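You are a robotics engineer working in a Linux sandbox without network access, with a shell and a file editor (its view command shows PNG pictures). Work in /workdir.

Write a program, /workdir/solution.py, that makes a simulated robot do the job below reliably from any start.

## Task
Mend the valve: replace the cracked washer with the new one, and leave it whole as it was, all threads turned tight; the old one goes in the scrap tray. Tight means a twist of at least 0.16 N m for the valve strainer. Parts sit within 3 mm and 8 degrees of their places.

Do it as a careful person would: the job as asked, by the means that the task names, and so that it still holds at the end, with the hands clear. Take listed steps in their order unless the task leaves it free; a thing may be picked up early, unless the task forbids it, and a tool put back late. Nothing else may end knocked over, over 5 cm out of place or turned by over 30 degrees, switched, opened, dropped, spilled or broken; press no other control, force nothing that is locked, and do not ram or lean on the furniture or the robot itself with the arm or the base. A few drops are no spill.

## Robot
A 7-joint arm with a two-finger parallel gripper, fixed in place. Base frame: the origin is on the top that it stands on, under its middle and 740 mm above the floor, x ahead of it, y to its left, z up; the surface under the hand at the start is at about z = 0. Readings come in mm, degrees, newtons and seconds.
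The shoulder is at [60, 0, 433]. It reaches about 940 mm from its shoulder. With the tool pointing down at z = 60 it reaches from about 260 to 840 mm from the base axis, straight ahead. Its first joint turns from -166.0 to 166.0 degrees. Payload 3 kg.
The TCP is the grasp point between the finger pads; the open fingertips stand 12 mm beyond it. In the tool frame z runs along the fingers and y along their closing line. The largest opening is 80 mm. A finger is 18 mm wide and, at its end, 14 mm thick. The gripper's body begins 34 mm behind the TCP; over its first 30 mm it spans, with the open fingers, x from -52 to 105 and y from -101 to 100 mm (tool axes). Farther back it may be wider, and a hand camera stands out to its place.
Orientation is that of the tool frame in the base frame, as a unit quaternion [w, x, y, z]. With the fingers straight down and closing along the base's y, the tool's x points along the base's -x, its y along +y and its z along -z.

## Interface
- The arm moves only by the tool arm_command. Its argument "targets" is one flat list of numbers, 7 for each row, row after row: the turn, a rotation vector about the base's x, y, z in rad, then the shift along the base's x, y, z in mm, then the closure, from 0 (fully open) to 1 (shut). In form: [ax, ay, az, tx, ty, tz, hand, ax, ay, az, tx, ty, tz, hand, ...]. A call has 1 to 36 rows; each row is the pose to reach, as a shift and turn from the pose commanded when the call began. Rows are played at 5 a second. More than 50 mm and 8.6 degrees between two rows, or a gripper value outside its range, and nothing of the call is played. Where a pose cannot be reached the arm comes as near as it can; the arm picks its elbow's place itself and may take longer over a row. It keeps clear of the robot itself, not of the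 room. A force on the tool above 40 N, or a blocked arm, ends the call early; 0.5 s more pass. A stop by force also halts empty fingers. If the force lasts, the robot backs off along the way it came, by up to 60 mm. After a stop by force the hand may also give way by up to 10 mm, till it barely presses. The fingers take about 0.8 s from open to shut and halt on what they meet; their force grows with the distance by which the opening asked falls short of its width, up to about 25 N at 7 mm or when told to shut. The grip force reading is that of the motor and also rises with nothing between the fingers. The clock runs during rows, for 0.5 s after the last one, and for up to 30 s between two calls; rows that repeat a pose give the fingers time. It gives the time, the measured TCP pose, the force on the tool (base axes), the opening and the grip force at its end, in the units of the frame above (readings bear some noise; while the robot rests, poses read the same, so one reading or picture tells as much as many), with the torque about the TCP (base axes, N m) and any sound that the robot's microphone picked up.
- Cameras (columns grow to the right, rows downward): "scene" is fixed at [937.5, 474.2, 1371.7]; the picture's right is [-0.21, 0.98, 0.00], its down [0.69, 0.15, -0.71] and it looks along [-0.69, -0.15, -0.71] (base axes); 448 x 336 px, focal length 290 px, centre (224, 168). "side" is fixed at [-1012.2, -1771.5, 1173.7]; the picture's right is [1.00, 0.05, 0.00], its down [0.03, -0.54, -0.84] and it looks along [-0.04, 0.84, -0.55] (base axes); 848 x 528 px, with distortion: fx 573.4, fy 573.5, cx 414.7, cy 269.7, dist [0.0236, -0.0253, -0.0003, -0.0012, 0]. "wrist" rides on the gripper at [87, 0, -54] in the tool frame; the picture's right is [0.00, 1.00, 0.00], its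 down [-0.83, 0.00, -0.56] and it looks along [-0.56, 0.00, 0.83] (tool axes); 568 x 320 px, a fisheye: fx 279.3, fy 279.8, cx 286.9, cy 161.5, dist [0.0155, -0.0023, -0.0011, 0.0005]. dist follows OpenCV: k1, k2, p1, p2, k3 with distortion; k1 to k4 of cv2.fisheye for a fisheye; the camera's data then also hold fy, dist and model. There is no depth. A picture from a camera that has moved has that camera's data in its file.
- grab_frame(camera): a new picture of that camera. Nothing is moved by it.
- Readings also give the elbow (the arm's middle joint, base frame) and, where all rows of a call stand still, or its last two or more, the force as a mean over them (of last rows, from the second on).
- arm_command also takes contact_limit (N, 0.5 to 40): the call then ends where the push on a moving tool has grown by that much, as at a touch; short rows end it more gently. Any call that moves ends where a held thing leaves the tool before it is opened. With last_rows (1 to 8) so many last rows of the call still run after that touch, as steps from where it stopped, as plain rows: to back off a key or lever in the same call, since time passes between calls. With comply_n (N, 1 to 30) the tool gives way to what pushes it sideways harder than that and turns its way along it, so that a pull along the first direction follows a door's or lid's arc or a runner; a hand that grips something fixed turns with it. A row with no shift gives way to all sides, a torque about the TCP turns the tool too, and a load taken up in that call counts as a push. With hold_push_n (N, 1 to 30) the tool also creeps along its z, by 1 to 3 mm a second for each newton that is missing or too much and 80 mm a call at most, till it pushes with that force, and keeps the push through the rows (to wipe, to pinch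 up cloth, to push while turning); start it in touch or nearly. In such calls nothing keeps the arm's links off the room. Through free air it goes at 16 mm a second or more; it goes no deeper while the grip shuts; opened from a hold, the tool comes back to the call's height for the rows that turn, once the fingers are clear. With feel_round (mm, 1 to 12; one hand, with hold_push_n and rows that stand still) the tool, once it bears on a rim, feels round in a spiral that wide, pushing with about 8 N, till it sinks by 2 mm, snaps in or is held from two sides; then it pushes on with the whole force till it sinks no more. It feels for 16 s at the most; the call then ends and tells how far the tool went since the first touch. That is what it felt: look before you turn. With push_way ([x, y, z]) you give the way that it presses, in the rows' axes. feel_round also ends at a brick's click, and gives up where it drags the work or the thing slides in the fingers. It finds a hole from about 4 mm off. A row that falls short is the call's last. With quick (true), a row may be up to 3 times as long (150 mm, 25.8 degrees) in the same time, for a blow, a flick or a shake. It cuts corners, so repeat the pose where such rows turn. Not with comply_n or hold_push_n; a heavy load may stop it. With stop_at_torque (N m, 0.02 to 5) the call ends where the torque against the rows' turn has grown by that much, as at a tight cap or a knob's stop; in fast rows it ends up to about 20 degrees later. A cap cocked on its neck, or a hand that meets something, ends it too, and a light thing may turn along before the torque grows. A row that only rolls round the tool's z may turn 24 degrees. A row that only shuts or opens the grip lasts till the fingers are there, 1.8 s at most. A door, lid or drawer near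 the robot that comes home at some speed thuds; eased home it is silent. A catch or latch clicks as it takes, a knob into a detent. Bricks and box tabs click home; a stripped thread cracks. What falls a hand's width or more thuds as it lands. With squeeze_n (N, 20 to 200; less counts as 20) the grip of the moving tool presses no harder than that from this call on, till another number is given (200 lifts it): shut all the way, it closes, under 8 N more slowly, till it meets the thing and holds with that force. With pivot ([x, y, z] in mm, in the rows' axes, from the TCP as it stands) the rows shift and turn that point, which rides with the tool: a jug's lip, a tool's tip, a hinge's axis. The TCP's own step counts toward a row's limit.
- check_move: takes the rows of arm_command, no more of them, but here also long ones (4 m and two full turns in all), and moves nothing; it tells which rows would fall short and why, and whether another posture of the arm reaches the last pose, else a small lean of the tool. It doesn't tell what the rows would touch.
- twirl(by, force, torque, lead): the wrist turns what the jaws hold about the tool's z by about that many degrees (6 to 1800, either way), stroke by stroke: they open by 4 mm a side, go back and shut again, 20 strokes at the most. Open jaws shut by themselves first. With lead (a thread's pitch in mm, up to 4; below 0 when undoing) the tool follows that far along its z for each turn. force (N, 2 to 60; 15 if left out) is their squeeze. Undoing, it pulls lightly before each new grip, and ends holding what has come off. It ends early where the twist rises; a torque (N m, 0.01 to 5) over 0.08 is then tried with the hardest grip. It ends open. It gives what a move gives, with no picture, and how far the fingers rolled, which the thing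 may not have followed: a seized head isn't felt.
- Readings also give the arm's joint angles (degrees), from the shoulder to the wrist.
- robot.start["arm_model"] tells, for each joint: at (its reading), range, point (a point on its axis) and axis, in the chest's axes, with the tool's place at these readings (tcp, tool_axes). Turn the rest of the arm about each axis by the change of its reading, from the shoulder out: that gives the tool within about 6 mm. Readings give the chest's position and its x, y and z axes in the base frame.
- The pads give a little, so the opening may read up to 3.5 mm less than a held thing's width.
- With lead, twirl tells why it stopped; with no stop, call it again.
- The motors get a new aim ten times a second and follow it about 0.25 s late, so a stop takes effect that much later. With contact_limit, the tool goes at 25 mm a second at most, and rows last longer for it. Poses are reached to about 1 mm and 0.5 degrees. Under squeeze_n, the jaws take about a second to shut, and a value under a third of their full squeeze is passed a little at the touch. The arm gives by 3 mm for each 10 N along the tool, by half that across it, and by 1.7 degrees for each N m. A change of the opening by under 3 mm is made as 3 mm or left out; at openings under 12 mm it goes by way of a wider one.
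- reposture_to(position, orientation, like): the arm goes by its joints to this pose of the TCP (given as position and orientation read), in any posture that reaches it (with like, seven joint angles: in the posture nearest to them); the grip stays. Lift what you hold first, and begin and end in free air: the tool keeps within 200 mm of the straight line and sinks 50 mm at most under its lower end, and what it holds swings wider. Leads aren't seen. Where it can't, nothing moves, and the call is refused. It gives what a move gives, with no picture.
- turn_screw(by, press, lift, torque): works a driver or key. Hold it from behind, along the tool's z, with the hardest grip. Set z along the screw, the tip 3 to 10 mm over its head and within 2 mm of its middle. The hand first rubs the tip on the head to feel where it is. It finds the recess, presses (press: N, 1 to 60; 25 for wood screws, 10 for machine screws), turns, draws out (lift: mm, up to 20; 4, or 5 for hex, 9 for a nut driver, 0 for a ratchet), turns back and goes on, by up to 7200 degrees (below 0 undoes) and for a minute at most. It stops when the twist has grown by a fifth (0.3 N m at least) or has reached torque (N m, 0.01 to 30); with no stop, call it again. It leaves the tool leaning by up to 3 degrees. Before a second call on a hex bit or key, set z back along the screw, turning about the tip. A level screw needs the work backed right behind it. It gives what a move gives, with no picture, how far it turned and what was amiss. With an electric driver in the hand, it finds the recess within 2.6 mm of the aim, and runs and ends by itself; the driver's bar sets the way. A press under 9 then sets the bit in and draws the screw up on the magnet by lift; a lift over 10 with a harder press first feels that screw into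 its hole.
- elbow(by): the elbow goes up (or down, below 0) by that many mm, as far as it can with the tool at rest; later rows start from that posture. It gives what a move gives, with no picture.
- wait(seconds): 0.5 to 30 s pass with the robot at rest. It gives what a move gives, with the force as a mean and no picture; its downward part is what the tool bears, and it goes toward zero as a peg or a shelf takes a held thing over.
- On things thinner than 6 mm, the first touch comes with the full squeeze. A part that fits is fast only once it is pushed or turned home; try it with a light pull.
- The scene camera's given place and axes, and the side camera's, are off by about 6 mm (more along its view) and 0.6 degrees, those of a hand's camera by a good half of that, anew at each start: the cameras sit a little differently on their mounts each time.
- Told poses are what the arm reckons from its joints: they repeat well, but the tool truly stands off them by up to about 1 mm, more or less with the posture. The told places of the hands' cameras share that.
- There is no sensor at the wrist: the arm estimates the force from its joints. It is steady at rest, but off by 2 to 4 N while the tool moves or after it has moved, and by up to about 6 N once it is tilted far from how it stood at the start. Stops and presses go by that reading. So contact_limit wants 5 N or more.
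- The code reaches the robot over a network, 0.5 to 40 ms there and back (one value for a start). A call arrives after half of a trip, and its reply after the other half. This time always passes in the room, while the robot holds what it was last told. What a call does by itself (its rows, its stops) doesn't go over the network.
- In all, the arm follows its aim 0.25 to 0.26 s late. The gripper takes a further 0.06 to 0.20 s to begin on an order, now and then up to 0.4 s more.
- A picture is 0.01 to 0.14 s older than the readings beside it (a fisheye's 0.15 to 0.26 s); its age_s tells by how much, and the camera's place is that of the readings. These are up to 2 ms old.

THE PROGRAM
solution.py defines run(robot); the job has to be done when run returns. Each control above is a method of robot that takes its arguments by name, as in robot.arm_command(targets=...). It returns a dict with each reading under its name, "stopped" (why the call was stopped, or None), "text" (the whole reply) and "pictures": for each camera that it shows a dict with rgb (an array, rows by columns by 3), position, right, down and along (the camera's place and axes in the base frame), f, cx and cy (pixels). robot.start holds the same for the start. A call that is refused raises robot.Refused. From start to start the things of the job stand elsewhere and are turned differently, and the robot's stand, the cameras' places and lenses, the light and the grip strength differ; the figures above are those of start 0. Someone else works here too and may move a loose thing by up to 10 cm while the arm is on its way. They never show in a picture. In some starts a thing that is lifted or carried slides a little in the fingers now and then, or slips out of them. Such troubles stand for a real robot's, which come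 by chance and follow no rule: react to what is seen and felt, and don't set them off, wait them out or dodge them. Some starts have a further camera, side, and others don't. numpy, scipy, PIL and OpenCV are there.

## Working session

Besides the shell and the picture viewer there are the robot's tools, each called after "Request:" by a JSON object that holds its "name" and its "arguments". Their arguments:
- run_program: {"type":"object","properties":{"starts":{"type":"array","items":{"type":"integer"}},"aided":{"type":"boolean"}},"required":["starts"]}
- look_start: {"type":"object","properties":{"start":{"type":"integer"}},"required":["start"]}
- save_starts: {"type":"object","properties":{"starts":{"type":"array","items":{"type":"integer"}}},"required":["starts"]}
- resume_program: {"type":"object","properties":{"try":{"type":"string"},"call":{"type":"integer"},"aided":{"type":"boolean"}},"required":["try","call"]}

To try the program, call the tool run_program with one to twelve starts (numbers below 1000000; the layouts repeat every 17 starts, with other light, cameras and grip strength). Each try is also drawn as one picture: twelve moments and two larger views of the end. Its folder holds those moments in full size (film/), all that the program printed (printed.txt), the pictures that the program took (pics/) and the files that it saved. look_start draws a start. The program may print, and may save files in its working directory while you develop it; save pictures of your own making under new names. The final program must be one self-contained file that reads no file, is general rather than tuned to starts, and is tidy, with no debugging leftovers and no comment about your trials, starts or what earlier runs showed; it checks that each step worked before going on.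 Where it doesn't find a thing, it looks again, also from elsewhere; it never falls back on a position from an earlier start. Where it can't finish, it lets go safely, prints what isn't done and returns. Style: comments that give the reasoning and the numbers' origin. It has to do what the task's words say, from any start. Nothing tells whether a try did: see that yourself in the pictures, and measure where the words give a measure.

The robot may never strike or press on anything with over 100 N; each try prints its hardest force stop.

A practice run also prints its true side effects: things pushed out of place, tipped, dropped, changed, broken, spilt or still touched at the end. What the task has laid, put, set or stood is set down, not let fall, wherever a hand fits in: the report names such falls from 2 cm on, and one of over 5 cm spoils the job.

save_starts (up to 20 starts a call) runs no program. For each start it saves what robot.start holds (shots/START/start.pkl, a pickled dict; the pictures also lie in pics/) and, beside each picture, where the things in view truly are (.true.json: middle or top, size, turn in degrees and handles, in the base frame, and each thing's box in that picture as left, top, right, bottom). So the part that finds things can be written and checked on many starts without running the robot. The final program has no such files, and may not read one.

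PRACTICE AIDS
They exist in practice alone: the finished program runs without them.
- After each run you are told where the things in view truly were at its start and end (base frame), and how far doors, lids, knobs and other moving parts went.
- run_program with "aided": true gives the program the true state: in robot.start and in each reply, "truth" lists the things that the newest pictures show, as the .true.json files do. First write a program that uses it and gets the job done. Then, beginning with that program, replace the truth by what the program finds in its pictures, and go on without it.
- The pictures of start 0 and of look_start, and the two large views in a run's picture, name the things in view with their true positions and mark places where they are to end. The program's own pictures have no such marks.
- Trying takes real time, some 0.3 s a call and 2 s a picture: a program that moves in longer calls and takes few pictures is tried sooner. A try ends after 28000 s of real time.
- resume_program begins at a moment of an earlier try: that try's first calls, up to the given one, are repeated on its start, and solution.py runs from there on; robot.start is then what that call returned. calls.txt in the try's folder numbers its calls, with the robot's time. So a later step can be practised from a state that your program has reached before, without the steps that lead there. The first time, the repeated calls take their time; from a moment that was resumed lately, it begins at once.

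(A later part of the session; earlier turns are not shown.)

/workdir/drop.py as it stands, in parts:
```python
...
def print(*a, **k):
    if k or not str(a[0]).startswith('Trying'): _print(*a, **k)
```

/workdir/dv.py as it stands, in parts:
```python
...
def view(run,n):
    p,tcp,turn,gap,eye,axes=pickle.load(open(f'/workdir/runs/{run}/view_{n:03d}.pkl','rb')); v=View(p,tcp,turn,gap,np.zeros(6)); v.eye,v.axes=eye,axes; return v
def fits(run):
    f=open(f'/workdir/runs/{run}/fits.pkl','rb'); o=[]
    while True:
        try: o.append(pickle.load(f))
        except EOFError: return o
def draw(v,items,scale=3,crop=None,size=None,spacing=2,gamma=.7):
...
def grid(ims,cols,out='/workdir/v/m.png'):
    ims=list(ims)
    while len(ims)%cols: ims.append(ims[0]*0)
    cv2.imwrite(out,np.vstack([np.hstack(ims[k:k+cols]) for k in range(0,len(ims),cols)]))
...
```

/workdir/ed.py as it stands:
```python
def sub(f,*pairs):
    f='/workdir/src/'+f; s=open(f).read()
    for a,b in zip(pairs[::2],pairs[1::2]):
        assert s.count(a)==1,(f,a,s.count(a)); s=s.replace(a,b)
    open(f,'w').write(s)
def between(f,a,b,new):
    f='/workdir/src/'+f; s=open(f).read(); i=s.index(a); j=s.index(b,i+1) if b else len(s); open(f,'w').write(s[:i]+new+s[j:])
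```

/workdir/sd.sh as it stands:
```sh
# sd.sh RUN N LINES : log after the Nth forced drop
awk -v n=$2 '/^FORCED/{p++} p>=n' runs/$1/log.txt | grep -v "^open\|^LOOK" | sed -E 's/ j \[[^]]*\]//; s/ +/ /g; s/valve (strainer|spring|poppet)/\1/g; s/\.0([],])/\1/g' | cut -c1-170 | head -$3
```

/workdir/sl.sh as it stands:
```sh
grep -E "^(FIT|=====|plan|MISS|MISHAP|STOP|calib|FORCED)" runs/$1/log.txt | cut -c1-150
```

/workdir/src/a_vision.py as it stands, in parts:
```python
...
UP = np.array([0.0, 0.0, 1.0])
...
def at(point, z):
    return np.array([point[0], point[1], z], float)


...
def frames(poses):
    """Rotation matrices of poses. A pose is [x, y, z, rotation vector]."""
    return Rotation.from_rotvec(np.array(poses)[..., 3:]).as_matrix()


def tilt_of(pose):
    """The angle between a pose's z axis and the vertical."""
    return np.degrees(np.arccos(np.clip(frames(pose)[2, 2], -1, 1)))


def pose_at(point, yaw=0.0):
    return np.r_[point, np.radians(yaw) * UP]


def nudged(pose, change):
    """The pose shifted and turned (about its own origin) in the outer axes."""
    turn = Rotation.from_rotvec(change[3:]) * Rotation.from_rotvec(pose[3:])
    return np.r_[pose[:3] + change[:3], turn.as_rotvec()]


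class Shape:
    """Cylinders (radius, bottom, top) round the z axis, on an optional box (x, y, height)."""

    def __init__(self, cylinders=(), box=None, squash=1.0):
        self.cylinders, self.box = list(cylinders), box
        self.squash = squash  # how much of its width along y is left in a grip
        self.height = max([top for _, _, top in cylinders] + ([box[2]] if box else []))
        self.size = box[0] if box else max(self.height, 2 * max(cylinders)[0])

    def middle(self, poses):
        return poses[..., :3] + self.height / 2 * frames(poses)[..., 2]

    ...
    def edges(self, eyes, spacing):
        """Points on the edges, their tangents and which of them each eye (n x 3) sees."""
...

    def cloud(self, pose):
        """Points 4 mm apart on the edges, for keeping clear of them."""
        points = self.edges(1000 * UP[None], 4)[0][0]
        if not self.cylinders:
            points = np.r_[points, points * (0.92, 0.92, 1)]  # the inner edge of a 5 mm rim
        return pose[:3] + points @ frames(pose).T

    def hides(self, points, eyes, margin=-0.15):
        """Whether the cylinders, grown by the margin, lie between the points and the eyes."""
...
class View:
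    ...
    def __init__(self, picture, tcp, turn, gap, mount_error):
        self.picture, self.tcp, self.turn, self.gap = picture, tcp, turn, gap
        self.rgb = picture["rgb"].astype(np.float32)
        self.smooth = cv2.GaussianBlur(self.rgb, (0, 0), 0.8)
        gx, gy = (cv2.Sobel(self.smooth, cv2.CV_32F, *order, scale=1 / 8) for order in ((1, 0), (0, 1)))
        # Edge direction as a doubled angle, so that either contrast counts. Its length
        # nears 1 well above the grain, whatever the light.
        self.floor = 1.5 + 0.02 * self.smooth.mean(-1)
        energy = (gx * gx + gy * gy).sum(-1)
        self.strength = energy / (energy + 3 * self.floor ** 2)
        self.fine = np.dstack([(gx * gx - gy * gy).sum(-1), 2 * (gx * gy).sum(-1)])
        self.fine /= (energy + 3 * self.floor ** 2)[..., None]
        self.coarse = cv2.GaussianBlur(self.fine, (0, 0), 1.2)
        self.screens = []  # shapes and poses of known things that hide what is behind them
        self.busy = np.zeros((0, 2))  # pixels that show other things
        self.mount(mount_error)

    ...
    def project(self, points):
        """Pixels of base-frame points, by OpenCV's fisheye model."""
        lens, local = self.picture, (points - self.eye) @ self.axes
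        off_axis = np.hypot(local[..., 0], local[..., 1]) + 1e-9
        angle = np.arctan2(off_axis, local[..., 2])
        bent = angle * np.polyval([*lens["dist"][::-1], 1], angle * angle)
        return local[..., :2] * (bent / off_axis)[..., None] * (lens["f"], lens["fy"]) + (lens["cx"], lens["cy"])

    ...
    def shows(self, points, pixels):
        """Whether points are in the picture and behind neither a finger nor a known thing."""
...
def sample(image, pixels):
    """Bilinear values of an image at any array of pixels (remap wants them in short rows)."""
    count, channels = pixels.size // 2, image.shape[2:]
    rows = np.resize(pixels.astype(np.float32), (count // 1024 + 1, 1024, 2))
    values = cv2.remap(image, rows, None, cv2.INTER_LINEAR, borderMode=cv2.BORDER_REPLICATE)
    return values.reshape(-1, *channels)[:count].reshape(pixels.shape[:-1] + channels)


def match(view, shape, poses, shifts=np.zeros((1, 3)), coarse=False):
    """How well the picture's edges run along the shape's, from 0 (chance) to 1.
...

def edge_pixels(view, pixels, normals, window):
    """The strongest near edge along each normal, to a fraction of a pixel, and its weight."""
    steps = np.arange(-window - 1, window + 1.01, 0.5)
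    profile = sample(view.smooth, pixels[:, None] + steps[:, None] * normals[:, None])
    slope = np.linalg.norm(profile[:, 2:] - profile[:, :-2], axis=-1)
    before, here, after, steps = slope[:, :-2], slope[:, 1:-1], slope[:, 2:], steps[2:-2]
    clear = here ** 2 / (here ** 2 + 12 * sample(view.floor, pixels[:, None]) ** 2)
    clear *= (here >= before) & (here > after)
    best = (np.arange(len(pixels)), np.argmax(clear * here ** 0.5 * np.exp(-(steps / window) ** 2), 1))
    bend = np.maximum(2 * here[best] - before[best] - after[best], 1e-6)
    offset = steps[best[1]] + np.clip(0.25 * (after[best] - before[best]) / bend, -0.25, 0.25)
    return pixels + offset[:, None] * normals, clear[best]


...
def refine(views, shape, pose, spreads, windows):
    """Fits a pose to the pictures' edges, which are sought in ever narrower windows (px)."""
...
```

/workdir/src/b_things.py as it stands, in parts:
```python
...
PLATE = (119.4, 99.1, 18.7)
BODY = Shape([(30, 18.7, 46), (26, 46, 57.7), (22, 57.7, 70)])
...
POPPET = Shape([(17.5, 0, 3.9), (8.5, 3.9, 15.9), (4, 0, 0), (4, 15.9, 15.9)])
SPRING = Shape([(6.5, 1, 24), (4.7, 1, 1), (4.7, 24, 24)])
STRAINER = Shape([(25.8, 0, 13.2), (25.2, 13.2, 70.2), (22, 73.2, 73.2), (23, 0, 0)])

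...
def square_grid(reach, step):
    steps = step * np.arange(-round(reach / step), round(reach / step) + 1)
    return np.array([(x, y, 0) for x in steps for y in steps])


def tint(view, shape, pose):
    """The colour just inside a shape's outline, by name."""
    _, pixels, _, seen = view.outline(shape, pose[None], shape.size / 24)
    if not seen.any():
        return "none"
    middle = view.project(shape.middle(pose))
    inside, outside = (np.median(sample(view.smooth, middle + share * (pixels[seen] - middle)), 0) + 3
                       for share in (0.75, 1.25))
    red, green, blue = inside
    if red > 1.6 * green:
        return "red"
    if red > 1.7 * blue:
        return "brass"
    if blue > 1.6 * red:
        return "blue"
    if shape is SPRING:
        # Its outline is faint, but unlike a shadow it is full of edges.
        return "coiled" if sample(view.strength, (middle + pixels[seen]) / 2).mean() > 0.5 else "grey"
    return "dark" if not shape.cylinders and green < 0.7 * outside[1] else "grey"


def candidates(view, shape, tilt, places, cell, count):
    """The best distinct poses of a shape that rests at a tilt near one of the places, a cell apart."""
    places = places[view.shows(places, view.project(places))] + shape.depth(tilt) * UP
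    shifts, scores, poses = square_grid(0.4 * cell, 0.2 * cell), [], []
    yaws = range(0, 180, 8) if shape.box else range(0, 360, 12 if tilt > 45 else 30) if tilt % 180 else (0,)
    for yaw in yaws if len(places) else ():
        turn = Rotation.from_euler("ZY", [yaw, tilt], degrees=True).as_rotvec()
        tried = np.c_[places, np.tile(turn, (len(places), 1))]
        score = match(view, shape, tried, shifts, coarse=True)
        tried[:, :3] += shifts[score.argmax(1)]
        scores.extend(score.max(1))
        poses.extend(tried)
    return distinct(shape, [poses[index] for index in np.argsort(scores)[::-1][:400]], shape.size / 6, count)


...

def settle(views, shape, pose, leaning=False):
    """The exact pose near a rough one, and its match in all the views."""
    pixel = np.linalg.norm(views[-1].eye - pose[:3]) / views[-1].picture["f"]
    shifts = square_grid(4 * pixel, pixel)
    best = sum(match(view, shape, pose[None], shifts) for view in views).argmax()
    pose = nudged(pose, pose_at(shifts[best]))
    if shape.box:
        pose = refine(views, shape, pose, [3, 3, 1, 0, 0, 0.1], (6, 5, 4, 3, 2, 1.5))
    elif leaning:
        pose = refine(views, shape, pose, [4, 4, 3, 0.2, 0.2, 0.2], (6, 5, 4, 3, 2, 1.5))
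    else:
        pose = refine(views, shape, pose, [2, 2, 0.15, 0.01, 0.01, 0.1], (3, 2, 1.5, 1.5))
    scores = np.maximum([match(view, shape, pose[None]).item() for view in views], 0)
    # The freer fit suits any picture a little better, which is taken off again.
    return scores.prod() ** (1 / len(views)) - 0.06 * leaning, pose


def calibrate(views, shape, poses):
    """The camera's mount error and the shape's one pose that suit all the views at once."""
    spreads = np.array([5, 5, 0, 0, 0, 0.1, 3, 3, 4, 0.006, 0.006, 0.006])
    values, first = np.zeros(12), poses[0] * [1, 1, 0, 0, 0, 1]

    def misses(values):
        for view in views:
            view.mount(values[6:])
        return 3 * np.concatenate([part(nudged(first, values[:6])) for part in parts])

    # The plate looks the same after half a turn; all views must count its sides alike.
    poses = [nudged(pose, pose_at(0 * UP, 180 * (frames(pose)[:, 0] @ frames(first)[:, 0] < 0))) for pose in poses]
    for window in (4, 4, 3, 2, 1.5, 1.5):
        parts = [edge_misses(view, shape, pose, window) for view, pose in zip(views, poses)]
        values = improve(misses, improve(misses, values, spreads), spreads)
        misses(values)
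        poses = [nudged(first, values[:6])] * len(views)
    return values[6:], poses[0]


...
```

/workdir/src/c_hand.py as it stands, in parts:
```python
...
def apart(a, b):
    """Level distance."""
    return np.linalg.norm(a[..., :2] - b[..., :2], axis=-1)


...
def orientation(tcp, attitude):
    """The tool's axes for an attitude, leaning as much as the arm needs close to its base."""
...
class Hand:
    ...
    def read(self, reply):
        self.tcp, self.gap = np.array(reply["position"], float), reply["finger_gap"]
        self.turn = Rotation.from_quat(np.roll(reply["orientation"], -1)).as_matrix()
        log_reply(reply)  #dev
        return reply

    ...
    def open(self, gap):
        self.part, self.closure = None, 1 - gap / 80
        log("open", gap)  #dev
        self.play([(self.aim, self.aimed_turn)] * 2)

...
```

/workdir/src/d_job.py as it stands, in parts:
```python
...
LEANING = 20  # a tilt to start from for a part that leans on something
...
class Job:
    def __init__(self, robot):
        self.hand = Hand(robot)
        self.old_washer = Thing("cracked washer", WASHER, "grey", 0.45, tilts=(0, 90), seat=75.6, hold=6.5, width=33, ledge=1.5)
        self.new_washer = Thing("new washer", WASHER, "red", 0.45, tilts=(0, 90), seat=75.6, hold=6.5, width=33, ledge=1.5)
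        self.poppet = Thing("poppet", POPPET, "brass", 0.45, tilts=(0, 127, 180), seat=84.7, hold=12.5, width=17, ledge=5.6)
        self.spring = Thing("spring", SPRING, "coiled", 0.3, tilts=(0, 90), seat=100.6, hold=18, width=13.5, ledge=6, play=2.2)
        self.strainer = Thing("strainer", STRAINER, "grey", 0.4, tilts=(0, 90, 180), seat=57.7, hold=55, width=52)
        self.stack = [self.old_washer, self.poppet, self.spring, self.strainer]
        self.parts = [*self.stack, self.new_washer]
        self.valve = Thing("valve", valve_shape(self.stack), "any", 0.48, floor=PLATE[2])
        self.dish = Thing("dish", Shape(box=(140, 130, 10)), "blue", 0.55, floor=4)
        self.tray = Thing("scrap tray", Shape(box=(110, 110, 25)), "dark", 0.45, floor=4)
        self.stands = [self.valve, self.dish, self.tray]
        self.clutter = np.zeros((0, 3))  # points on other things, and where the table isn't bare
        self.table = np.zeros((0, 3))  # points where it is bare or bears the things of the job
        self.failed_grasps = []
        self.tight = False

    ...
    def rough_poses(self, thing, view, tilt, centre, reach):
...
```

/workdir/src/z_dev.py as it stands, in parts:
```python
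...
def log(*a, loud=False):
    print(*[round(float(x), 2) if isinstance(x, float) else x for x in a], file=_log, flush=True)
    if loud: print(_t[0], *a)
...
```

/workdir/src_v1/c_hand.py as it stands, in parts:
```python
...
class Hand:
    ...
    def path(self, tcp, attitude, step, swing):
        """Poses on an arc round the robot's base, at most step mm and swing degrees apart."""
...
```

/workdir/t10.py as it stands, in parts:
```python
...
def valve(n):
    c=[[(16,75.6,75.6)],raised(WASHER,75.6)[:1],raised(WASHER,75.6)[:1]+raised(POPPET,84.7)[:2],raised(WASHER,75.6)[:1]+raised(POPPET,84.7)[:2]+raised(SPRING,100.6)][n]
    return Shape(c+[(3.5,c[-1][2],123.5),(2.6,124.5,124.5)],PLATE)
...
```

View /workdir/v/m.png

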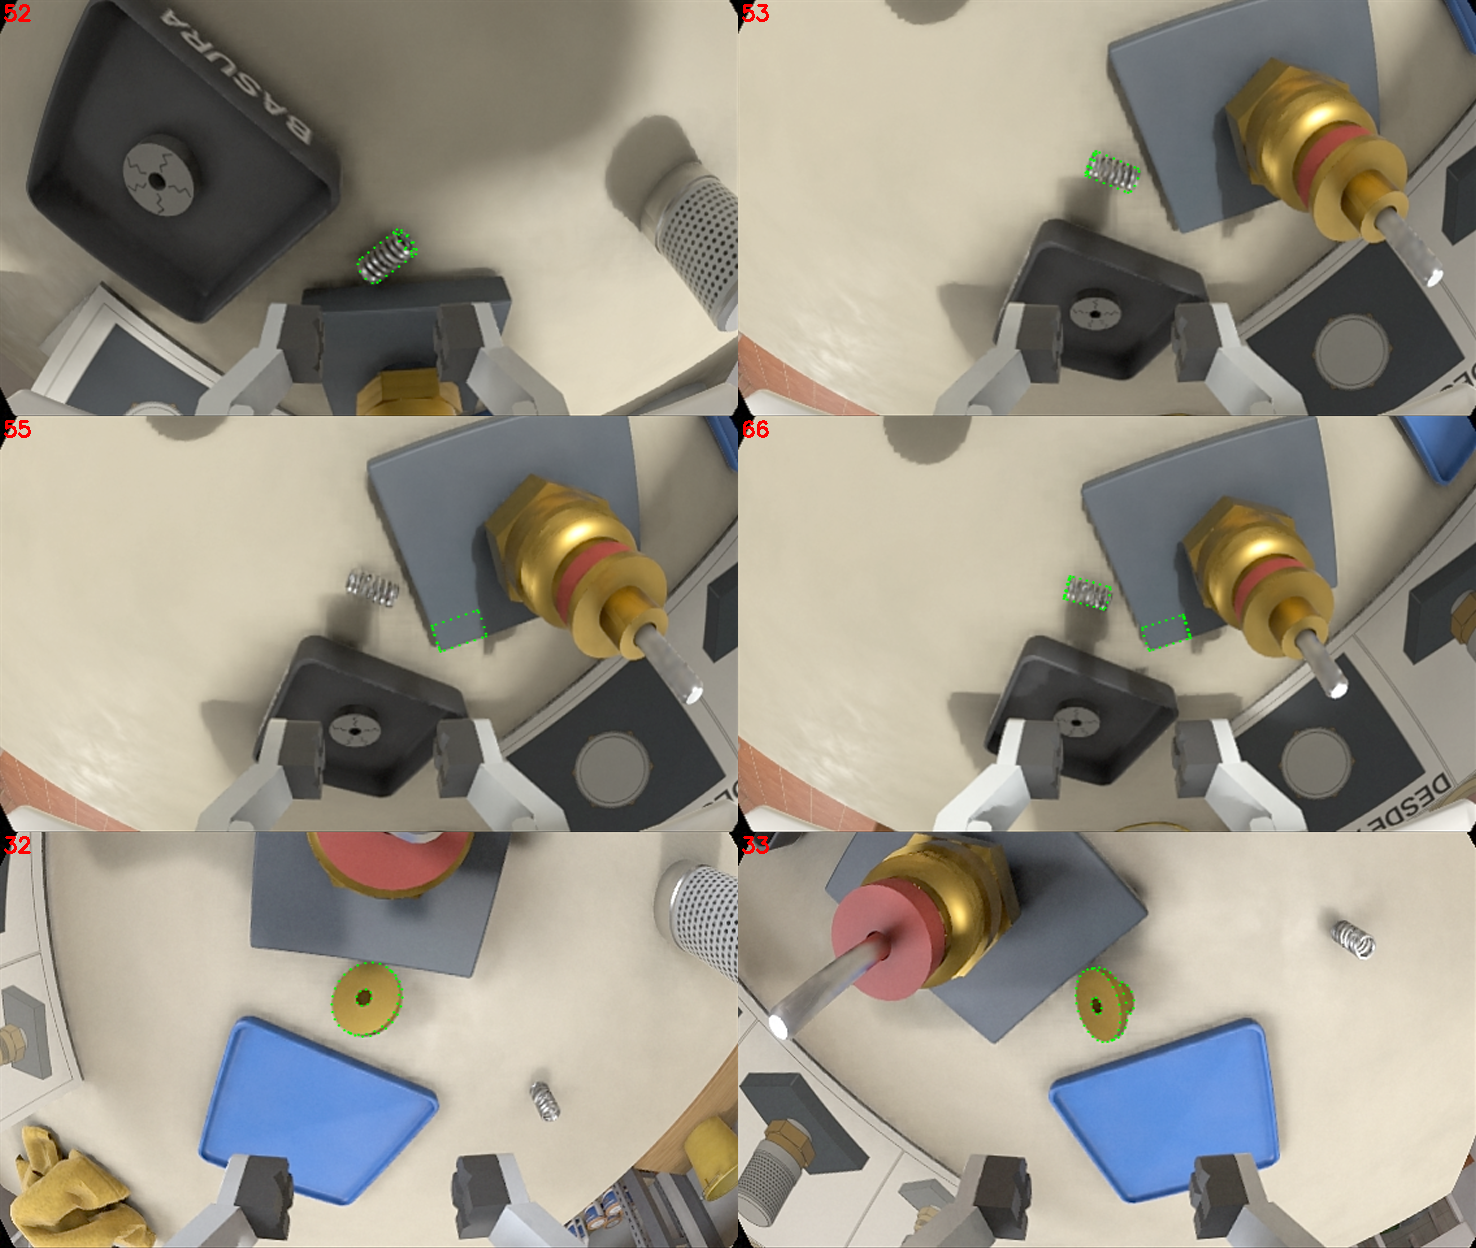

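```bash
cd /workdir && awk '/^plan (75.95|96.02|113.24|120.32|127.71)/{p=1} p{print} /^MISHAP/{p=0}' runs/016_start8/log.txt | grep -v "^open\|^LOOK" | sed -E 's/ +/ /g; s/\.0([],])/\1/g' | cut -c1-260 | head -70
```

```text
plan 75.95 64.88 [477.21 293.31 16.42] [50 40 0] 45.0 0
 t 334.8 p [475.9, 288.5, 119.1] F [0.2, 0.9, -0.6] Tz 0.04 gap 44.9 j [ 55 31 -17 133 26 19 1] 
move [475.86 288.32 160. ] [-20 0 0] 
 t 335.7 p [475.8, 288.6, 159.9] F [-0.5, -0.1, -0.7] Tz -0.07 gap 44.9 j [ 58 25 -21 135 21 24 5] 
move [477.21 293.31 160. ] [50 40 0] 
 t 338.5 p [477.3, 293.5, 159.5] F [0.4, -0.4, -2.2] Tz -0.05 gap 44.9 j [ 63 38 -20 111 -15 65 -32] 
move [477.21 293.31 52.04] [50 40 0] 
 t 339.8 p [477.3, 294, 51.6] F [-1.5, -2.7, -1.6] Tz 0.25 gap 44.9 j [ 60 52 -17 105 -14 57 -30] 
move [477.21 293.31 16.42] [50 40 0] {'contact_limit': 8}
 t 342.1 p [477.7, 294, 25.4] F [-0.2, -0.2, -0.2] Tz 0.12 gap 44.9 j [ 60 56 -17 103 -12 56 -30] ["stopped in row 9: the force on the tool changed by as much as was asked; the commanded pose now lies on the row's line, as far along as the tool got"]
move [477.21 293.31 16.42] [50 40 0] {'contact_limit': 8}
 t 343.1 p [477.9, 294.3, 25.2] F [0, -1, -0.2] Tz 0.11 gap 45.0 j [ 60 56 -17 103 -12 56 -30] ["stopped in row 2: the force on the tool changed by as much as was asked; the commanded pose now lies on the row's line, as far along as the tool got"]
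MISHAP the way down to the poppet is blocked
plan 96.02 70.81 [476.8 290.72 15.75] [50 20 0] 45.0 0
 t 408.9 p [475.4, 287.5, 119.3] F [-0.1, 1.1, -0.7] Tz -0.02 gap 44.9 j [ 52 30 -14 133 23 19 3] 
move [475.51 287.9 160. ] [-20 0 0] 
 t 409.8 p [475.6, 287.8, 159.9] F [-0.7, 1.1, -0.3] Tz 0.0 gap 44.9 j [ 55 24 -18 135 19 23 6] 
move [476.8 290.72 160. ] [50 20 0] 
 t 412.4 p [477.3, 290.9, 159.9] F [-2.2, -0.7, -0.6] Tz 0.1 gap 44.9 j [ 54 28 -15 124 -10 43 -37] 
move [476.8 290.72 85.75] [50 20 0] 
 t 413.5 p [477.6, 291.3, 86.3] F [-1.1, -0.9, -0.4] Tz 0.18 gap 44.9 j [ 54 39 -15 121 -8 36 -37] 
move [476.8 290.72 15.75] [50 20 0] {'contact_limit': 8}
 t 417.4 p [477.4, 291.5, 28.9] F [0.2, 0.9, -0.4] Tz 0.23 gap 44.9 j [ 52 47 -13 117 -8 32 -36] ["stopped in row 17: the force on the tool changed by as much as was asked; the commanded pose now lies on the row's line, as far along as the tool got"]
move [476.8 290.72 15.75] [50 20 0] {'contact_limit': 8}
 t 418.4 p [477.5, 291.6, 28.8] F [0.1, 1.1, 0.8] Tz 0.19 gap 44.9 j [ 52 47 -13 117 -8 32 -36] ["stopped in row 3: the force on the tool changed by as much as was asked; the commanded pose now lies on the row's line, as far along as the tool got"]
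MISHAP the way down to the poppet is blocked
plan 113.24 60.87 [477.84 281.4 18.7 ] [-100 -20 0] 45.0 0
 t 484.5 p [475.8, 288.6, 118.8] F [-1.4, 0.6, 0.2] Tz 0.01 gap 44.9 j [ 51 30 -14 133 21 19 5] 
move [475.73 288.32 160. ] [-20 0 0] 
 t 485.5 p [475.2, 288.2, 159.8] F [-1.6, 0.6, -1.7] Tz -0.06 gap 44.9 j [ 54 24 -17 135 17 23 8] 
move [477.84 281.4 160. ] [-100 -20 0] 
 t 488.3 p [477.6, 281.8, 160.2] F [-2.4, 0.6, 0.2] Tz 0.2 gap 44.9 j [ 94 40 -52 131 24 32 93] 
move [477.84 281.4 88.7 ] [-100 -20 0] 
 t 489.5 p [477.7, 281.4, 88.2] F [-0.7, 0.1, -1.7] Tz 0.09 gap 44.9 j [ 86 49 -41 128 29 25 92] 
move [477.84 281.4 18.7 ] [-100 -20 0] {'contact_limit': 8}
 t 493.2 p [478, 282, 34.4] F [-1.2, -0.3, -1.6] Tz 0.2 gap 44.9 j [ 81 55 -35 123 32 21 92] ["stopped in row 16: the force on the tool changed by as much as was asked; the commanded pose now lies on the row's line, as far along as the tool got"]
move [477.84 281.4 18.7 ] [-100 -20 0] {'contact_limit': 8}
 t 494.2 p [478.1, 282.2, 34.4] F [-1, -0.5, -1.4] Tz 0.14 gap 44.9 j [ 81 55 -35 123 32 22 92] ["stopped in row 2: the force on the tool changed by as much as was asked; the commanded pose now lies on the row's line, as far along as the tool got"]
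MISHAP the way down to the poppet is blocked
plan 120.32 78.45 [476.64 284.5 21.55] [90 40 0] 45.0 0
 t 562.7 p [475, 288, 119] F [-1, 2.2, -0.2] Tz 0.03 gap 44.9 j [ 43 29 -7 134 11 17 12] 
move [475.56 288.06 160. ] [-20 0 0] 
 t 563.7 p [474.9, 287.4, 159.6] F [-1.3, -0.7, -1.5] Tz 0.07 gap 44.9 j [ 45 23 -9 136 9 22 13] 
move [476.64 284.5 160. ] [90 40 0] 
 t 567.2 p [476.8, 284.8, 159.7] F [-1, 0.7, -1.2] Tz 0.18 gap 44.9 j [ 54 28 -10 127 -51 47 -37] 
move [476.64 284.5 52.09] [90 40 0] 
 t 568.6 p [477.8, 284.5, 52.3] F [-2.5, -0.5, -1.2] Tz 0.3 gap 44.9 j [ 55 45 -12 119 -53 39 -30] 
move [476.64 284.5 21.55] [90 40 0] {'contact_limit': 8}
 t 570.5 p [477.5, 284.3, 34.6] F [-1.9, -0.5, -1.1] Tz 0.3 gap 44.9 j [ 55 48 -12 118 -54 38 -28] ["stopped in row 7: the force on the tool changed by as much as was asked; the commanded pose now lies on the row's line, as far along as the tool got"]
move [476.64 284.5 21.55] [90 40 0] {'contact_limit': 8}
 t 571.5 p [477.4, 284.3, 34.6] F [-2.8, 0, -0.2] Tz 0.23 gap 45.0 j [ 55 48 -12 118 -54 38 -29] ["stopped in row 3: the force on the tool changed by as much as was asked; the commanded pose now lies on the row's line, as far along as the tool got"]
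MISHAP the way down to the poppet is blocked
plan 127.71 63.79 [478.36 280.36 14.08] [-100 0 0] 45.0 0
 t 663.7 p [475.7, 288.3, 119.1] F [-0.2, 1.4, -0.6] Tz 0.09 gap 44.9 j [ 35 29 0 134 0 17 20] 
move [475.6 288.24 160. ] [-20 0 0] 
 t 664.7 p [475.4, 287.9, 159.9] F [-0.6, 1, -1.3] Tz 0.09 gap 44.9 j [ 35 23 0 136 0 22 20] 
move [478.36 280.36 160. ] [-100 0 0] 
 t 667.4 p [477.9, 280.3, 159.5] F [0.4, 0.4, -0.1] Tz 0.06 gap 44.9 j [ 51 24 -15 136 16 22 89] 
move [478.36 280.36 104.08] [-100 0 0] 
 t 668.4 p [478.3, 280.5, 104.2] F [-0.7, 0.4, -0.3] Tz 0.07 gap 44.9 j [ 49 32 -12 133 22 16 84] 
move [478.36 280.36 14.08] [-100 0 0] {'contact_limit': 8}
 t 673.0 p [478.6, 280.2, 31.9] F [-1.1, 0.9, 0.4] Tz -0.03 gap 44.9 j [ 44 44 -6 127 25 10 81] ["stopped in row 20: the force on the tool changed by as much as was asked; the commanded pose now lies on the row's line, as far along as the tool got"]
move [478.36 280.36 14.08] [-100 0 0] {'contact_limit': 8}
 t 674.0 p [478.8, 280.1, 31.8] F [0.2, -0.3, 1.9] Tz 0.0 gap 44.9 j [ 44 44 -6 127 25 10 81] ["stopped in row 2: the force on the tool changed by as much as was asked; the commanded pose now lies on the row's line, as far along as the tool got"]
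MISHAP the way down to the poppet is blocked
```

```bash
cd /workdir && cat > t20.py <<'E'
from dv import *
F=fits('016_start8')
vp=[po for k,n,cy,box,po,sc in F if n=='valve' and k==32][0]
pp=[po for k,n,cy,box,po,sc in F if n=='poppet' and k==33][0]
dp=[po for k,n,cy,box,po,sc in F if n=='dish'][-1]
print(vp,pp,dp, (POPPET.middle(pp)-vp[:3])@frames(vp), frames(pp)[:,2]@frames(vp))
cl={'plate':Shape(box=PLATE).cloud(vp),'body':BODY.cloud(vp),'stem':Shape([(3.5,75,124.5)]).cloud(vp),'poppet':POPPET.cloud(pp),'dish':Shape(box=(140,130,10)).cloud(dp)}
for tcp,att in (([477.7, 294, 25.4],(50,40,0)),([477.4, 291.5, 28.9],(50,20,0)),([478, 282, 34.4],(-100,-20,0)),([477.5, 284.3, 34.6],(90,40,0)),([478.6, 280.2, 31.9],(-100,0,0))):
    tcp=np.array(tcp);T=orientation(tcp,att);gap=45;print(att)
    for nm,(low,high) in dict(finger=((-9, gap / 2, -34), (9, gap / 2 + 14, 12)),body=((-52, 0, -130), (52, 101, -34))).items():
        o=[]
        for k,c in cl.items():
            l=(c-tcp)@T; l[:,1]=abs(l[:,1]); d=np.maximum(low-l,l-high).max(1); o.append((d.min(),k,l[d.argmin()]))
        print('   ',nm,[(round(a,1),k,l.round(1).tolist()) for a,k,l in sorted(o,key=lambda t:t[0])[:2]])
E
python t20.py
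```

```text
Traceback (most recent call last):
  File "/workdir/t20.py", line 3, in <module>
    vp=[po for k,n,cy,box,po,sc in F if n=='valve' and k==32][0]
       ~~~~~~~~~~~~~~~~~~~~~~~~~~~~~~~~~~~~~~~~~~~~~~~~~~~~~~^^^
IndexError: list index out of range
```

```bash
cd /workdir && sh sl.sh 016_start8 | sed -E 's/ +/ /g' | grep "valve\|FORCED\|=====" | cut -c1-120 | sed -n '5,40p'; sed -i "s/n=='valve' and k==32\]\[0\]/n=='valve' and k==31][0]/" t20.py; python t20.py
```

```text
FIT 10 valve 0.65 [430.52 217.27 6.16] tilt 0.0 ['grey'] mid [430.5 217.3 71.6] OK
FIT 11 valve 0.58 [434.64 209.03 6.08] tilt 0.0 ['grey'] mid [434.6 209. 71.5] OK
===== strainer park
FIT 12 valve 0.83 [435.75 215.36 -0.07] tilt 0.0 ['grey'] mid [435.7 215.4 65.4] OK
===== strainer park
===== spring park
FIT 15 valve 0.79 [435.51 215.15 -0.03] tilt 0.0 ['grey'] mid [435.5 215.2 62.3] OK
FORCED DROP spring [435.71 215.27 123.47] row 0 of 8 valve off 0.23
===== spring park
FIT 16 valve 0.7 [435.55 215.13 -0. ] tilt 0.0 ['grey'] mid [435.5 215.1 62.2] OK
FIT 17 valve 0.53 [435.27 215.09 0.2 ] tilt 0.0 ['grey'] mid [435.3 215.1 62.4] OK
===== spring park
===== poppet park
FIT 20 valve 0.81 [435.6 215.51 -0.02] tilt 0.0 ['grey'] mid [435.6 215.5 62.2] OK
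FORCED DROP poppet [450.48 274.85 165.24] row 1 of 7 valve off 61.18
===== poppet park
FIT 22 valve 0.37 [450.29 218.76 -0.04] tilt 0.0 ['grey'] mid [450.3 218.8 62.2] no
===== cracked washer scrap
FIT 25 valve 0.78 [435.58 215.57 -0.15] tilt 0.0 ['grey'] mid [435.6 215.6 62.1] OK
===== cracked washer scrap
===== new washer fit
FIT 30 valve 0.75 [435.45 215.34 -0.1 ] tilt 0.0 ['grey'] mid [435.5 215.3 62.2] OK
===== new washer fit
FIT 31 valve 0.78 [435.57 215.1 -0.1 ] tilt 0.0 ['grey'] mid [435.6 215.1 62.1] OK
===== poppet fit
===== poppet fit
===== poppet fit
===== poppet fit
===== poppet fit
===== poppet fit
===== poppet fit
===== poppet fit
===== poppet fit
===== poppet fit
===== poppet fit
===== poppet fit
[435.57 215.1   -0.1    0.     0.     0.98] [476.9  282.23  16.18  -1.84   1.55   0.9 ] [559.88 359.82  -1.99   0.     0.     0.66] [83.35  7.03 11.43] [ 0.58  0.54 -0.61]
(50, 40, 0)
    finger [(np.float64(2.0), 'plate', [6.1, 36.1, 14.0]), (np.float64(4.8), 'poppet', [2.8, 17.7, 14.3])]
    body [(np.float64(7.3), 'dish', [-58.8, 1.7, -26.7]), (np.float64(31.1), 'poppet', [-0.5, 0.7, -2.9])]
(50, 20, 0)
    finger [(np.float64(1.5), 'plate', [7.1, 36.0, 13.5]), (np.float64(4.9), 'poppet', [4.1, 17.6, 15.0])]
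    body [(np.float64(16.4), 'body', [68.4, 33.8, -18.8]), (np.float64(30.6), 'dish', [-70.5, 4.3, -3.4])]
(-100, -20, 0)
    finger [(np.float64(1.6), 'plate', [10.6, 32.3, 12.9]), (np.float64(4.5), 'poppet', [10.6, 18.0, 16.4])]
    body [(np.float64(4.5), 'stem', [-55.4, 63.0, -29.5]), (np.float64(8.1), 'body', [-32.7, 65.6, -25.9])]
(90, 40, 0)
    finger [(np.float64(1.0), 'plate', [-9.5, 27.5, 13.0]), (np.float64(6.4), 'poppet', [-8.8, 16.1, 16.7])]
    body [(np.float64(10.6), 'stem', [62.6, 70.4, -24.3]), (np.float64(14.4), 'body', [31.6, 73.2, -19.6])]
(-100, 0, 0)
    finger [(np.float64(1.3), 'plate', [1.6, 22.8, 13.3]), (np.float64(4.7), 'poppet', [6.2, 17.8, 16.5])]
    body [(np.float64(-13.2), 'stem', [-38.8, 66.2, -92.5]), (np.float64(-4.0), 'body', [-28.7, 48.2, -38.0])]
```

```bash
cd /workdir && nproc
grep -h TRUTH runs/016_start9/log.txt | sed -n '14,16p'; grep -n "TRUTH\|LOOK" runs/016_start9/log.txt | head -4 | cut -c1-60
cat > bench.py <<'E'
import os; os.environ['OMP_NUM_THREADS']=os.environ['OPENBLAS_NUM_THREADS']='1'
from dv import *
import re,multiprocessing as mp
cv2.setNumThreads(0)
class R: start=dict(position=[400,0,300],finger_gap=80,orientation=[0,0,1,0])
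NAMES={'valve strainer':'strainer','valve spring':'spring','valve poppet':'poppet','cracked washer':'old_washer','new washer':'new_washer'}
def job(run):
    j=Job(R); c,ps,e=pickle.load(open(f'/workdir/runs/{run}/map.pkl','rb')); j.clutter=c
    for s,p in zip(j.stands,ps): s.pose=p
    cells=ps[0][:3]+square_grid(420,15); j.table=cells[cdist(cells,c[c[:,2]==0]).min(1)>1]
    return j
def cases(runs,key):
    out=[]
    for run in runs:
        j=job(run); known={}
        for l in open(f'/workdir/runs/{run}/log.txt'):
            if l.startswith('TRUTH'):
                t={NAMES[n.strip()]:(np.array(eval(p)),int(a)) for n,p,a in re.findall(r'([a-z ]+) (\[[^]]*\]) (\d+)',l[5:])}
            if l.startswith('LOOK'):
                n=int(l.split()[1])
                if n>12 and key in t:
                    p,tilt=t[key]; v=view(run,n); px=v.project(p); sh=getattr(j,key).shape
                    box=p+np.array(list(product((-1,1),(-1,1),(0,))))*sh.size*.4
                    if np.linalg.norm(v.tcp-p)>45 and np.linalg.norm(v.eye-p)<360 and v.shows(box,v.project(box)).all() and not (apart(p,j.valve.pose)<8 and (apart(v.tcp,p)>50 or key!='strainer')):
                        if not BODY.hides(p-j.valve.pose[:3],v.eye-j.valve.pose[:3],4) or apart(p,j.valve.pose)<8: out.append((run,n,key,p,tilt))
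    return out
def one(c):
    run,n,key,p,tilt=c; j=job(run); v=view(run,n); th=getattr(j,key); t0=time.process_time()
    v.busy=v.project(j.clutter[j.clutter[:,2]>0])
    d=np.linalg.norm(v.eye-p); reach=200 if d>220 else 20+th.shape.size/2
    centre=p+at(np.random.default_rng(n).uniform(-.4,.4,2)*reach,0); res=[]
    for tl in th.tilts+(LEANING,):
        for pose in j.rough_poses(th,v,tl,centre,reach):
            s,pose=settle([v],th.shape,pose,tl==LEANING); a=tilt_of(pose)
            if 180 not in th.tilts: a=min(a,180-a); tilt=min(tilt,180-tilt)
            e=np.linalg.norm(th.shape.middle(pose)-p)
            if th.tint in ('any',tint(v,th.shape,pose)): res.append((s,'good' if e<5 and abs(a-tilt)<12 else 'near' if e<th.shape.size*.6 else 'far',pose,e))
    best=lambda k:max([r for r in res if r[1]==k],key=lambda r:r[0],default=(0,k,None,0))
    return c,d,best('good'),best('near'),best('far'),time.process_time()-t0
if __name__=='__main__':
    runs=[os.path.basename(r) for r in sorted(glob.glob('/workdir/runs/*')) if os.path.basename(r)>='015' and os.path.exists(r+'/map.pkl') and 'TRUTH' in open(r+'/log.txt').read()]
    for key in sys.argv[1:]:
        cs=cases(runs,key); rng=np.random.default_rng(0); sel=[]
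        for ly in (0,1):
            g=[c for c in cs if (15<c[4]<165 or c[4]>165 and key in('strainer','poppet'))==ly]; sel+=[g[i] for i in sorted(rng.permutation(len(g))[:40])]
        with mp.Pool(os.cpu_count()) as P: out=P.map(one,sel)
        pickle.dump(out,open(f'/workdir/v/bench_{key}.pkl','wb'))
        for ly,far in product((0,1),(0,1)):
            o=[r for r in out if (15<r[0][4]<165 or r[0][4]>165 and key in('strainer','poppet'))==ly and (r[1]>220)==far]
            if not o: continue
            g,nr,f=(np.array([r[i][0] for r in o]) for i in (2,3,4)); q=lambda a,p:np.percentile(a,p).round(2)
            print(key,'lying' if ly else 'stand','far ' if far else 'near',len(o),'wins',int((g>np.maximum(nr,f)).sum()),'found',int((np.maximum(g,nr)>f).sum()),'good',q(g,[0,10,50]),'near',q(nr,[50,100]),'far',q(f,[50,90,100]),'err',q([r[2][3] for r in o],[50,100]),'cpu',q([r[5] for r in o],50))
E
time python bench.py strainer spring
```

```text
2
TRUTH new washer [253.0, 204.0, 9.0] 0; valve strainer [415.0, 161.0, 101.0] 0
TRUTH new washer [253.0, 204.0, 9.0] 0; valve strainer [415.0, 161.0, 101.0] 0
TRUTH new washer [253.0, 204.0, 9.0] 0; valve strainer [545.0, 7.0, 66.0] 0; cracked washer [423.0, 160.0, 80.0] 0
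9:TRUTH new washer [253.0, 204.0, 9.0] 0; valve strainer [41
10:LOOK 0 cpu 0.53 drift [-0.15  0.35 -0.1 ]
15:TRUTH new washer [253.0, 204.0, 9.0] 0; valve strainer [4
16:LOOK 1 cpu 4.59 drift [-0.15  0.07  0.2 ]
strainer stand near 10 wins 9 found 10 good [0.   0.38 0.56] near [0.3  0.41] far [0.22 0.3  0.33] err [1.33 1.72] cpu 2.99
strainer stand far  30 wins 30 found 30 good [0.34 0.59 0.62] near [0.47 0.64] far [0.3  0.35 0.39] err [2.81 4.38] cpu 7.84
strainer lying near 15 wins 7 found 13 good [0.   0.08 0.22] near [0.23 0.26] far [0.18 0.21 0.22] err [1.43 4.37] cpu 2.68
strainer lying far  25 wins 2 found 7 good [0. 0. 0.] near [0.28 0.34] far [0.26 0.36 0.4 ] err [0.  4.4] cpu 10.42
spring stand near 22 wins 19 found 20 good [0.   0.33 0.47] near [0.39 0.52] far [0.23 0.37 0.43] err [2.97 4.02] cpu 0.63
spring stand far  18 wins 6 found 9 good [0.   0.22 0.35] near [0.36 0.6 ] far [0.38 0.6  0.62] err [3.36 3.83] cpu 6.03
spring lying near 18 wins 7 found 10 good [0.   0.   0.16] near [0.17 0.5 ] far [0.07 0.32 0.41] err [0.31 2.83] cpu 0.54
spring lying far  18 wins 2 found 3 good [0. 0. 0.] near [0.   0.45] far [0.42 0.56 0.64] err [0.   4.63] cpu 3.41
real	6m46.534s
user	11m43.453s
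sys	0m59.238s
```

```bash
cd /workdir && cat > t21.py <<'E'
from dv import *
ims=[]
for run,n in (('016_start6',25),('016_start6',19),('016_start7',53),('016_start7',54),('016_start8',22),('016_start7',20)):
    v=view(run,n); g=cv2.GaussianBlur(v.rgb.mean(-1),(0,0),.5); k=cv2.getStructuringElement(cv2.MORPH_ELLIPSE,(7,7))
    hi,lo=cv2.morphologyEx(g,cv2.MORPH_CLOSE,k),cv2.morphologyEx(g,cv2.MORPH_OPEN,k)
    c=(hi-lo)/(hi+20); T=c*c/(c*c+.15**2)
    ims+=[draw(v,[],.7),cv2.resize(np.dstack([T*255]*3).astype(np.uint8),(int(568*.7),int(320*.7)),interpolation=cv2.INTER_AREA)]
grid(ims,4)
E
python t21.py
```

```text
(no output)
```

View /workdir/v/m.png

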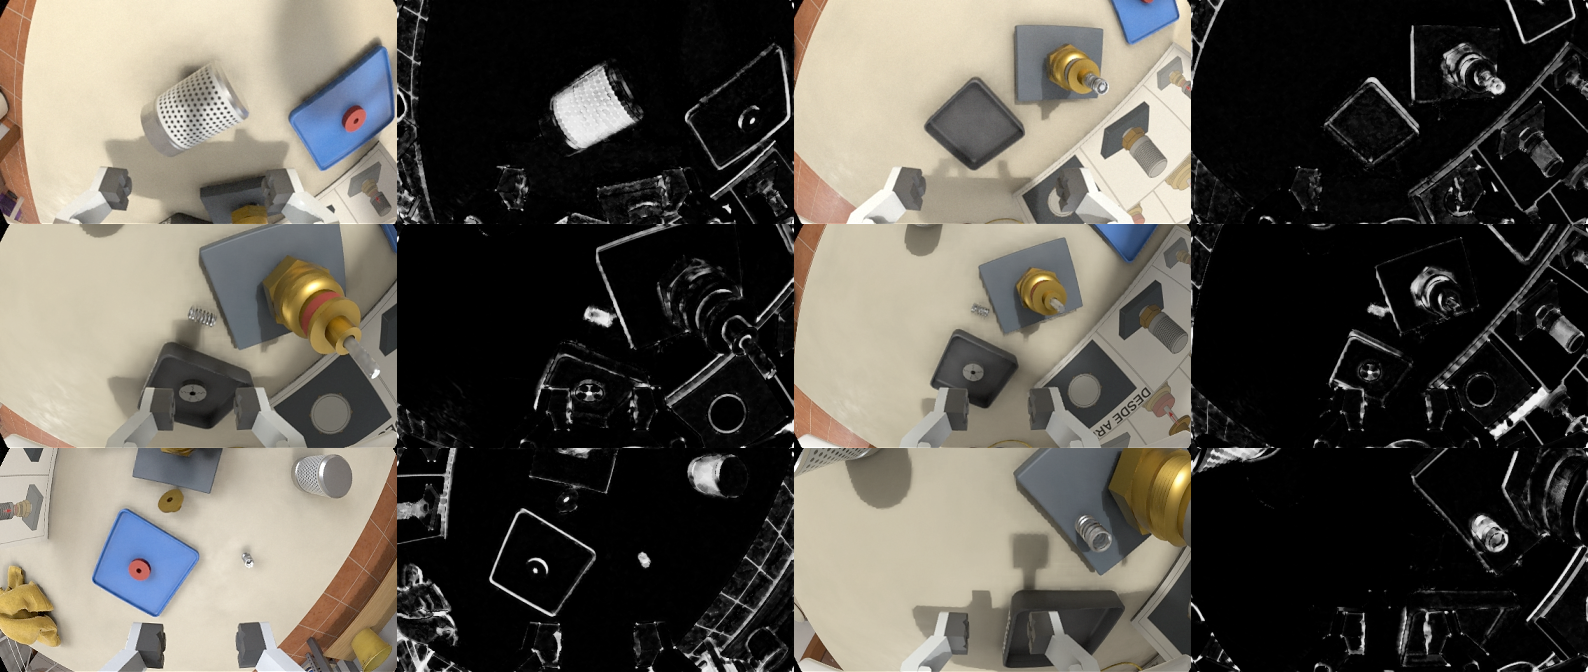

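```bash
cd /workdir && cp -r src src_v2 && cat > e1.py <<'E'
from ed import *
sub('a_vision.py',
'''box=None, squash=1.0):
        self.cylinders, self.box = list(cylinders), box
''','''box=None, squash=1.0, pattern=None):
        self.cylinders, self.box = list(cylinders), box
        self.pattern = pattern  # the cylinder whose wall is full of holes or coils
''',
'''    def cloud(self, pose):''','''    def pattern_points(self, eyes):
        """Points on the patterned wall that face each eye, and points round it; which of them count."""
        radius, bottom, top = self.pattern
        across, z = (grid.ravel() for grid in np.meshgrid(np.linspace(-1, 1, 5), np.linspace(bottom + 2, top - 2, 6)))
        angle = np.arctan2(eyes[:, 1:2], eyes[:, :1]) + across
        wall = np.stack(np.broadcast_arrays(radius * np.cos(angle), radius * np.sin(angle), z), -1)
        around = Shape([(radius + 4, bottom - 4, top + 4)]).edges(eyes, self.size / 6)[0]
        beside = ~Shape([self.pattern]).hides(2 * around - eyes[:, None], eyes[:, None], 2.5)
        return (wall, True), (around, beside)

    def cloud(self, pose):''',
'''        self.strength = energy / (energy + 3 * self.floor ** 2)
''','',
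'''        self.screens = []''','''        # Detail under 7 px across, to which plain edges and shadows add nothing; from 0 to 1.
        grey, disc = cv2.GaussianBlur(self.rgb.mean(-1), (0, 0), 0.5), cv2.getStructuringElement(cv2.MORPH_ELLIPSE, (7, 7))
        bright, dark = (cv2.morphologyEx(grey, kind, disc) for kind in (cv2.MORPH_CLOSE, cv2.MORPH_OPEN))
        contrast = (bright - dark) / (bright + 20)
        self.detail = cv2.GaussianBlur(contrast ** 2 / (contrast ** 2 + 0.12 ** 2), (0, 0), 1)
        self.screens = []''',
'''def edge_pixels(''','''def likeness(view, shape, poses, shifts=np.zeros((1, 3)), coarse=False):
    """Like match. But bright steel mirrors the table and shows little outline, so its pattern counts too."""
    score = match(view, shape, poses, shifts, coarse)
    if not shape.pattern:
        return score
    turns, origins, middles = frames(poses), poses[:, None, :3], shape.middle(poses)[:, None]
    moves = (view.project(middles + shifts) - view.project(middles))[:, :, None]
    for sign, (local, counts) in zip((1, -1), shape.pattern_points(((view.eye - origins) @ turns)[:, 0])):
        points = origins + local @ turns.transpose(0, 2, 1)
        pixels = view.project(points)
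        weights = (counts & view.shows(points, pixels))[:, None]
        score += sign * (sample(view.detail, pixels[:, None] + moves) * weights).sum(-1) / np.maximum(weights.sum(-1), 15)
    return score / 2


def edge_pixels(''')
sub('b_things.py',
"(4.7, 24, 24)])","(4.7, 24, 24)], pattern=(6.5, 1, 24))",
"(23, 0, 0)])","(23, 0, 0)], pattern=(25.2, 21, 64))",
'''    if shape is SPRING:
        # Its outline is faint, but unlike a shadow it is full of edges.
        return "coiled" if sample(view.strength, (middle + pixels[seen]) / 2).mean() > 0.5 else "grey"
''','',
"score = match(view, shape, tried, shifts, coarse=True)","score = likeness(view, shape, tried, shifts, coarse=True)")
between('b_things.py','def settle(','def calibrate(','''def settle(views, shape, pose, leaning=False):
    """The exact pose near a rough one, and its likeness in all the views."""
    pixel = np.linalg.norm(views[-1].eye - pose[:3]) / views[-1].picture["f"]
    shifts, arm = square_grid(4 * pixel, pixel), pose[:3] - shape.middle(pose)
    swings = np.radians(range(-9, 10, 3) if 45 < tilt_of(pose) < 135 else [0])[:, None] * UP
    poses = np.array([nudged(pose, change) for change in np.c_[np.cross(swings, arm), swings]])
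    swing, shift = divmod(sum(likeness(view, shape, poses, shifts) for view in views).argmax(), len(shifts))
    rough = nudged(poses[swing], pose_at(shifts[shift]))
    if shape.box:
        pose = refine(views, shape, rough, [3, 3, 1, 0, 0, 0.1], (6, 5, 4, 3, 2, 1.5))
    elif leaning:
        pose = refine(views, shape, rough, [4, 4, 3, 0.2, 0.2, 0.2], (6, 5, 4, 3, 2, 1.5))
    else:
        pose = refine(views, shape, rough, [2, 2, 0.15, 0.01, 0.01, 0.1], (3, 2, 1.5, 1.5))
    # A pattern's own edges can lead that fit astray.
    poses = np.array([pose, rough] if shape.pattern else [pose])
    scores = np.maximum([likeness(view, shape, poses)[:, 0] for view in views], 0).prod(0) ** (1 / len(views))
    # The freer fit suits any picture a little better, which is taken off again.
    return scores.max() - 0.06 * leaning, poses[scores.argmax()]


''')
sub('d_job.py','"coiled"','"grey"')
E
python e1.py; cat > t22.py <<'E'
from dv import *
vs=[view('016_start6',n) for n in (13,15,24,25,29)]
F=fits('016_start6'); p=[po for k,n,cy,box,po,sc in F if n=='strainer' and k==24][0]
s,p=settle(vs,STRAINER,p); s,p=settle(vs,STRAINER,p); print(s,p,STRAINER.middle(p))
for v in vs:
    e=(v.eye-p[:3])@frames(p); b=np.arctan2(e[1],e[0])+np.linspace(-.6,.6,9); z=np.arange(0,76,3)
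    P=np.stack(np.broadcast_arrays(25.2*np.cos(b)[None],25.2*np.sin(b)[None],z[:,None]),-1)
    print(match(v,STRAINER,p[None]),likeness(v,STRAINER,p[None]),(sample(v.detail,v.project(p[:3]+P@frames(p).T)).mean(1)*10).astype(int))
grid([draw(v,[(STRAINER,p)],2,size=(190,190),spacing=4) for v in vs[:4]],4)
E
python t22.py
```

```text
0.46617444939746155 [ 326.77 -251.88   25.76   -1.52    0.96    1.53] [ 311.07 -218.81   25.87]
[[0.28]] [[0.5]] [0 0 0 0 0 3 2 8 8 8 9 8 8 8 8 8 7 7 7 7 7 7 1 2 2 0]
[[0.51]] [[0.54]] [1 0 0 0 0 1 3 6 7 7 7 7 7 7 8 8 8 8 8 8 7 7 7 3 0 0]
[[0.16]] [[0.25]] [2 0 1 1 1 2 3 5 7 7 8 7 7 7 7 7 7 7 7 7 7 8 7 7 7 3]
[[0.38]] [[0.57]] [0 0 0 0 0 3 7 8 9 9 9 9 9 9 9 8 8 9 8 8 8 8 1 2 2 0]
[[0.38]] [[0.57]] [0 0 0 0 0 4 7 9 9 9 9 9 9 9 9 9 9 9 9 9 8 8 2 1 3 0]
```

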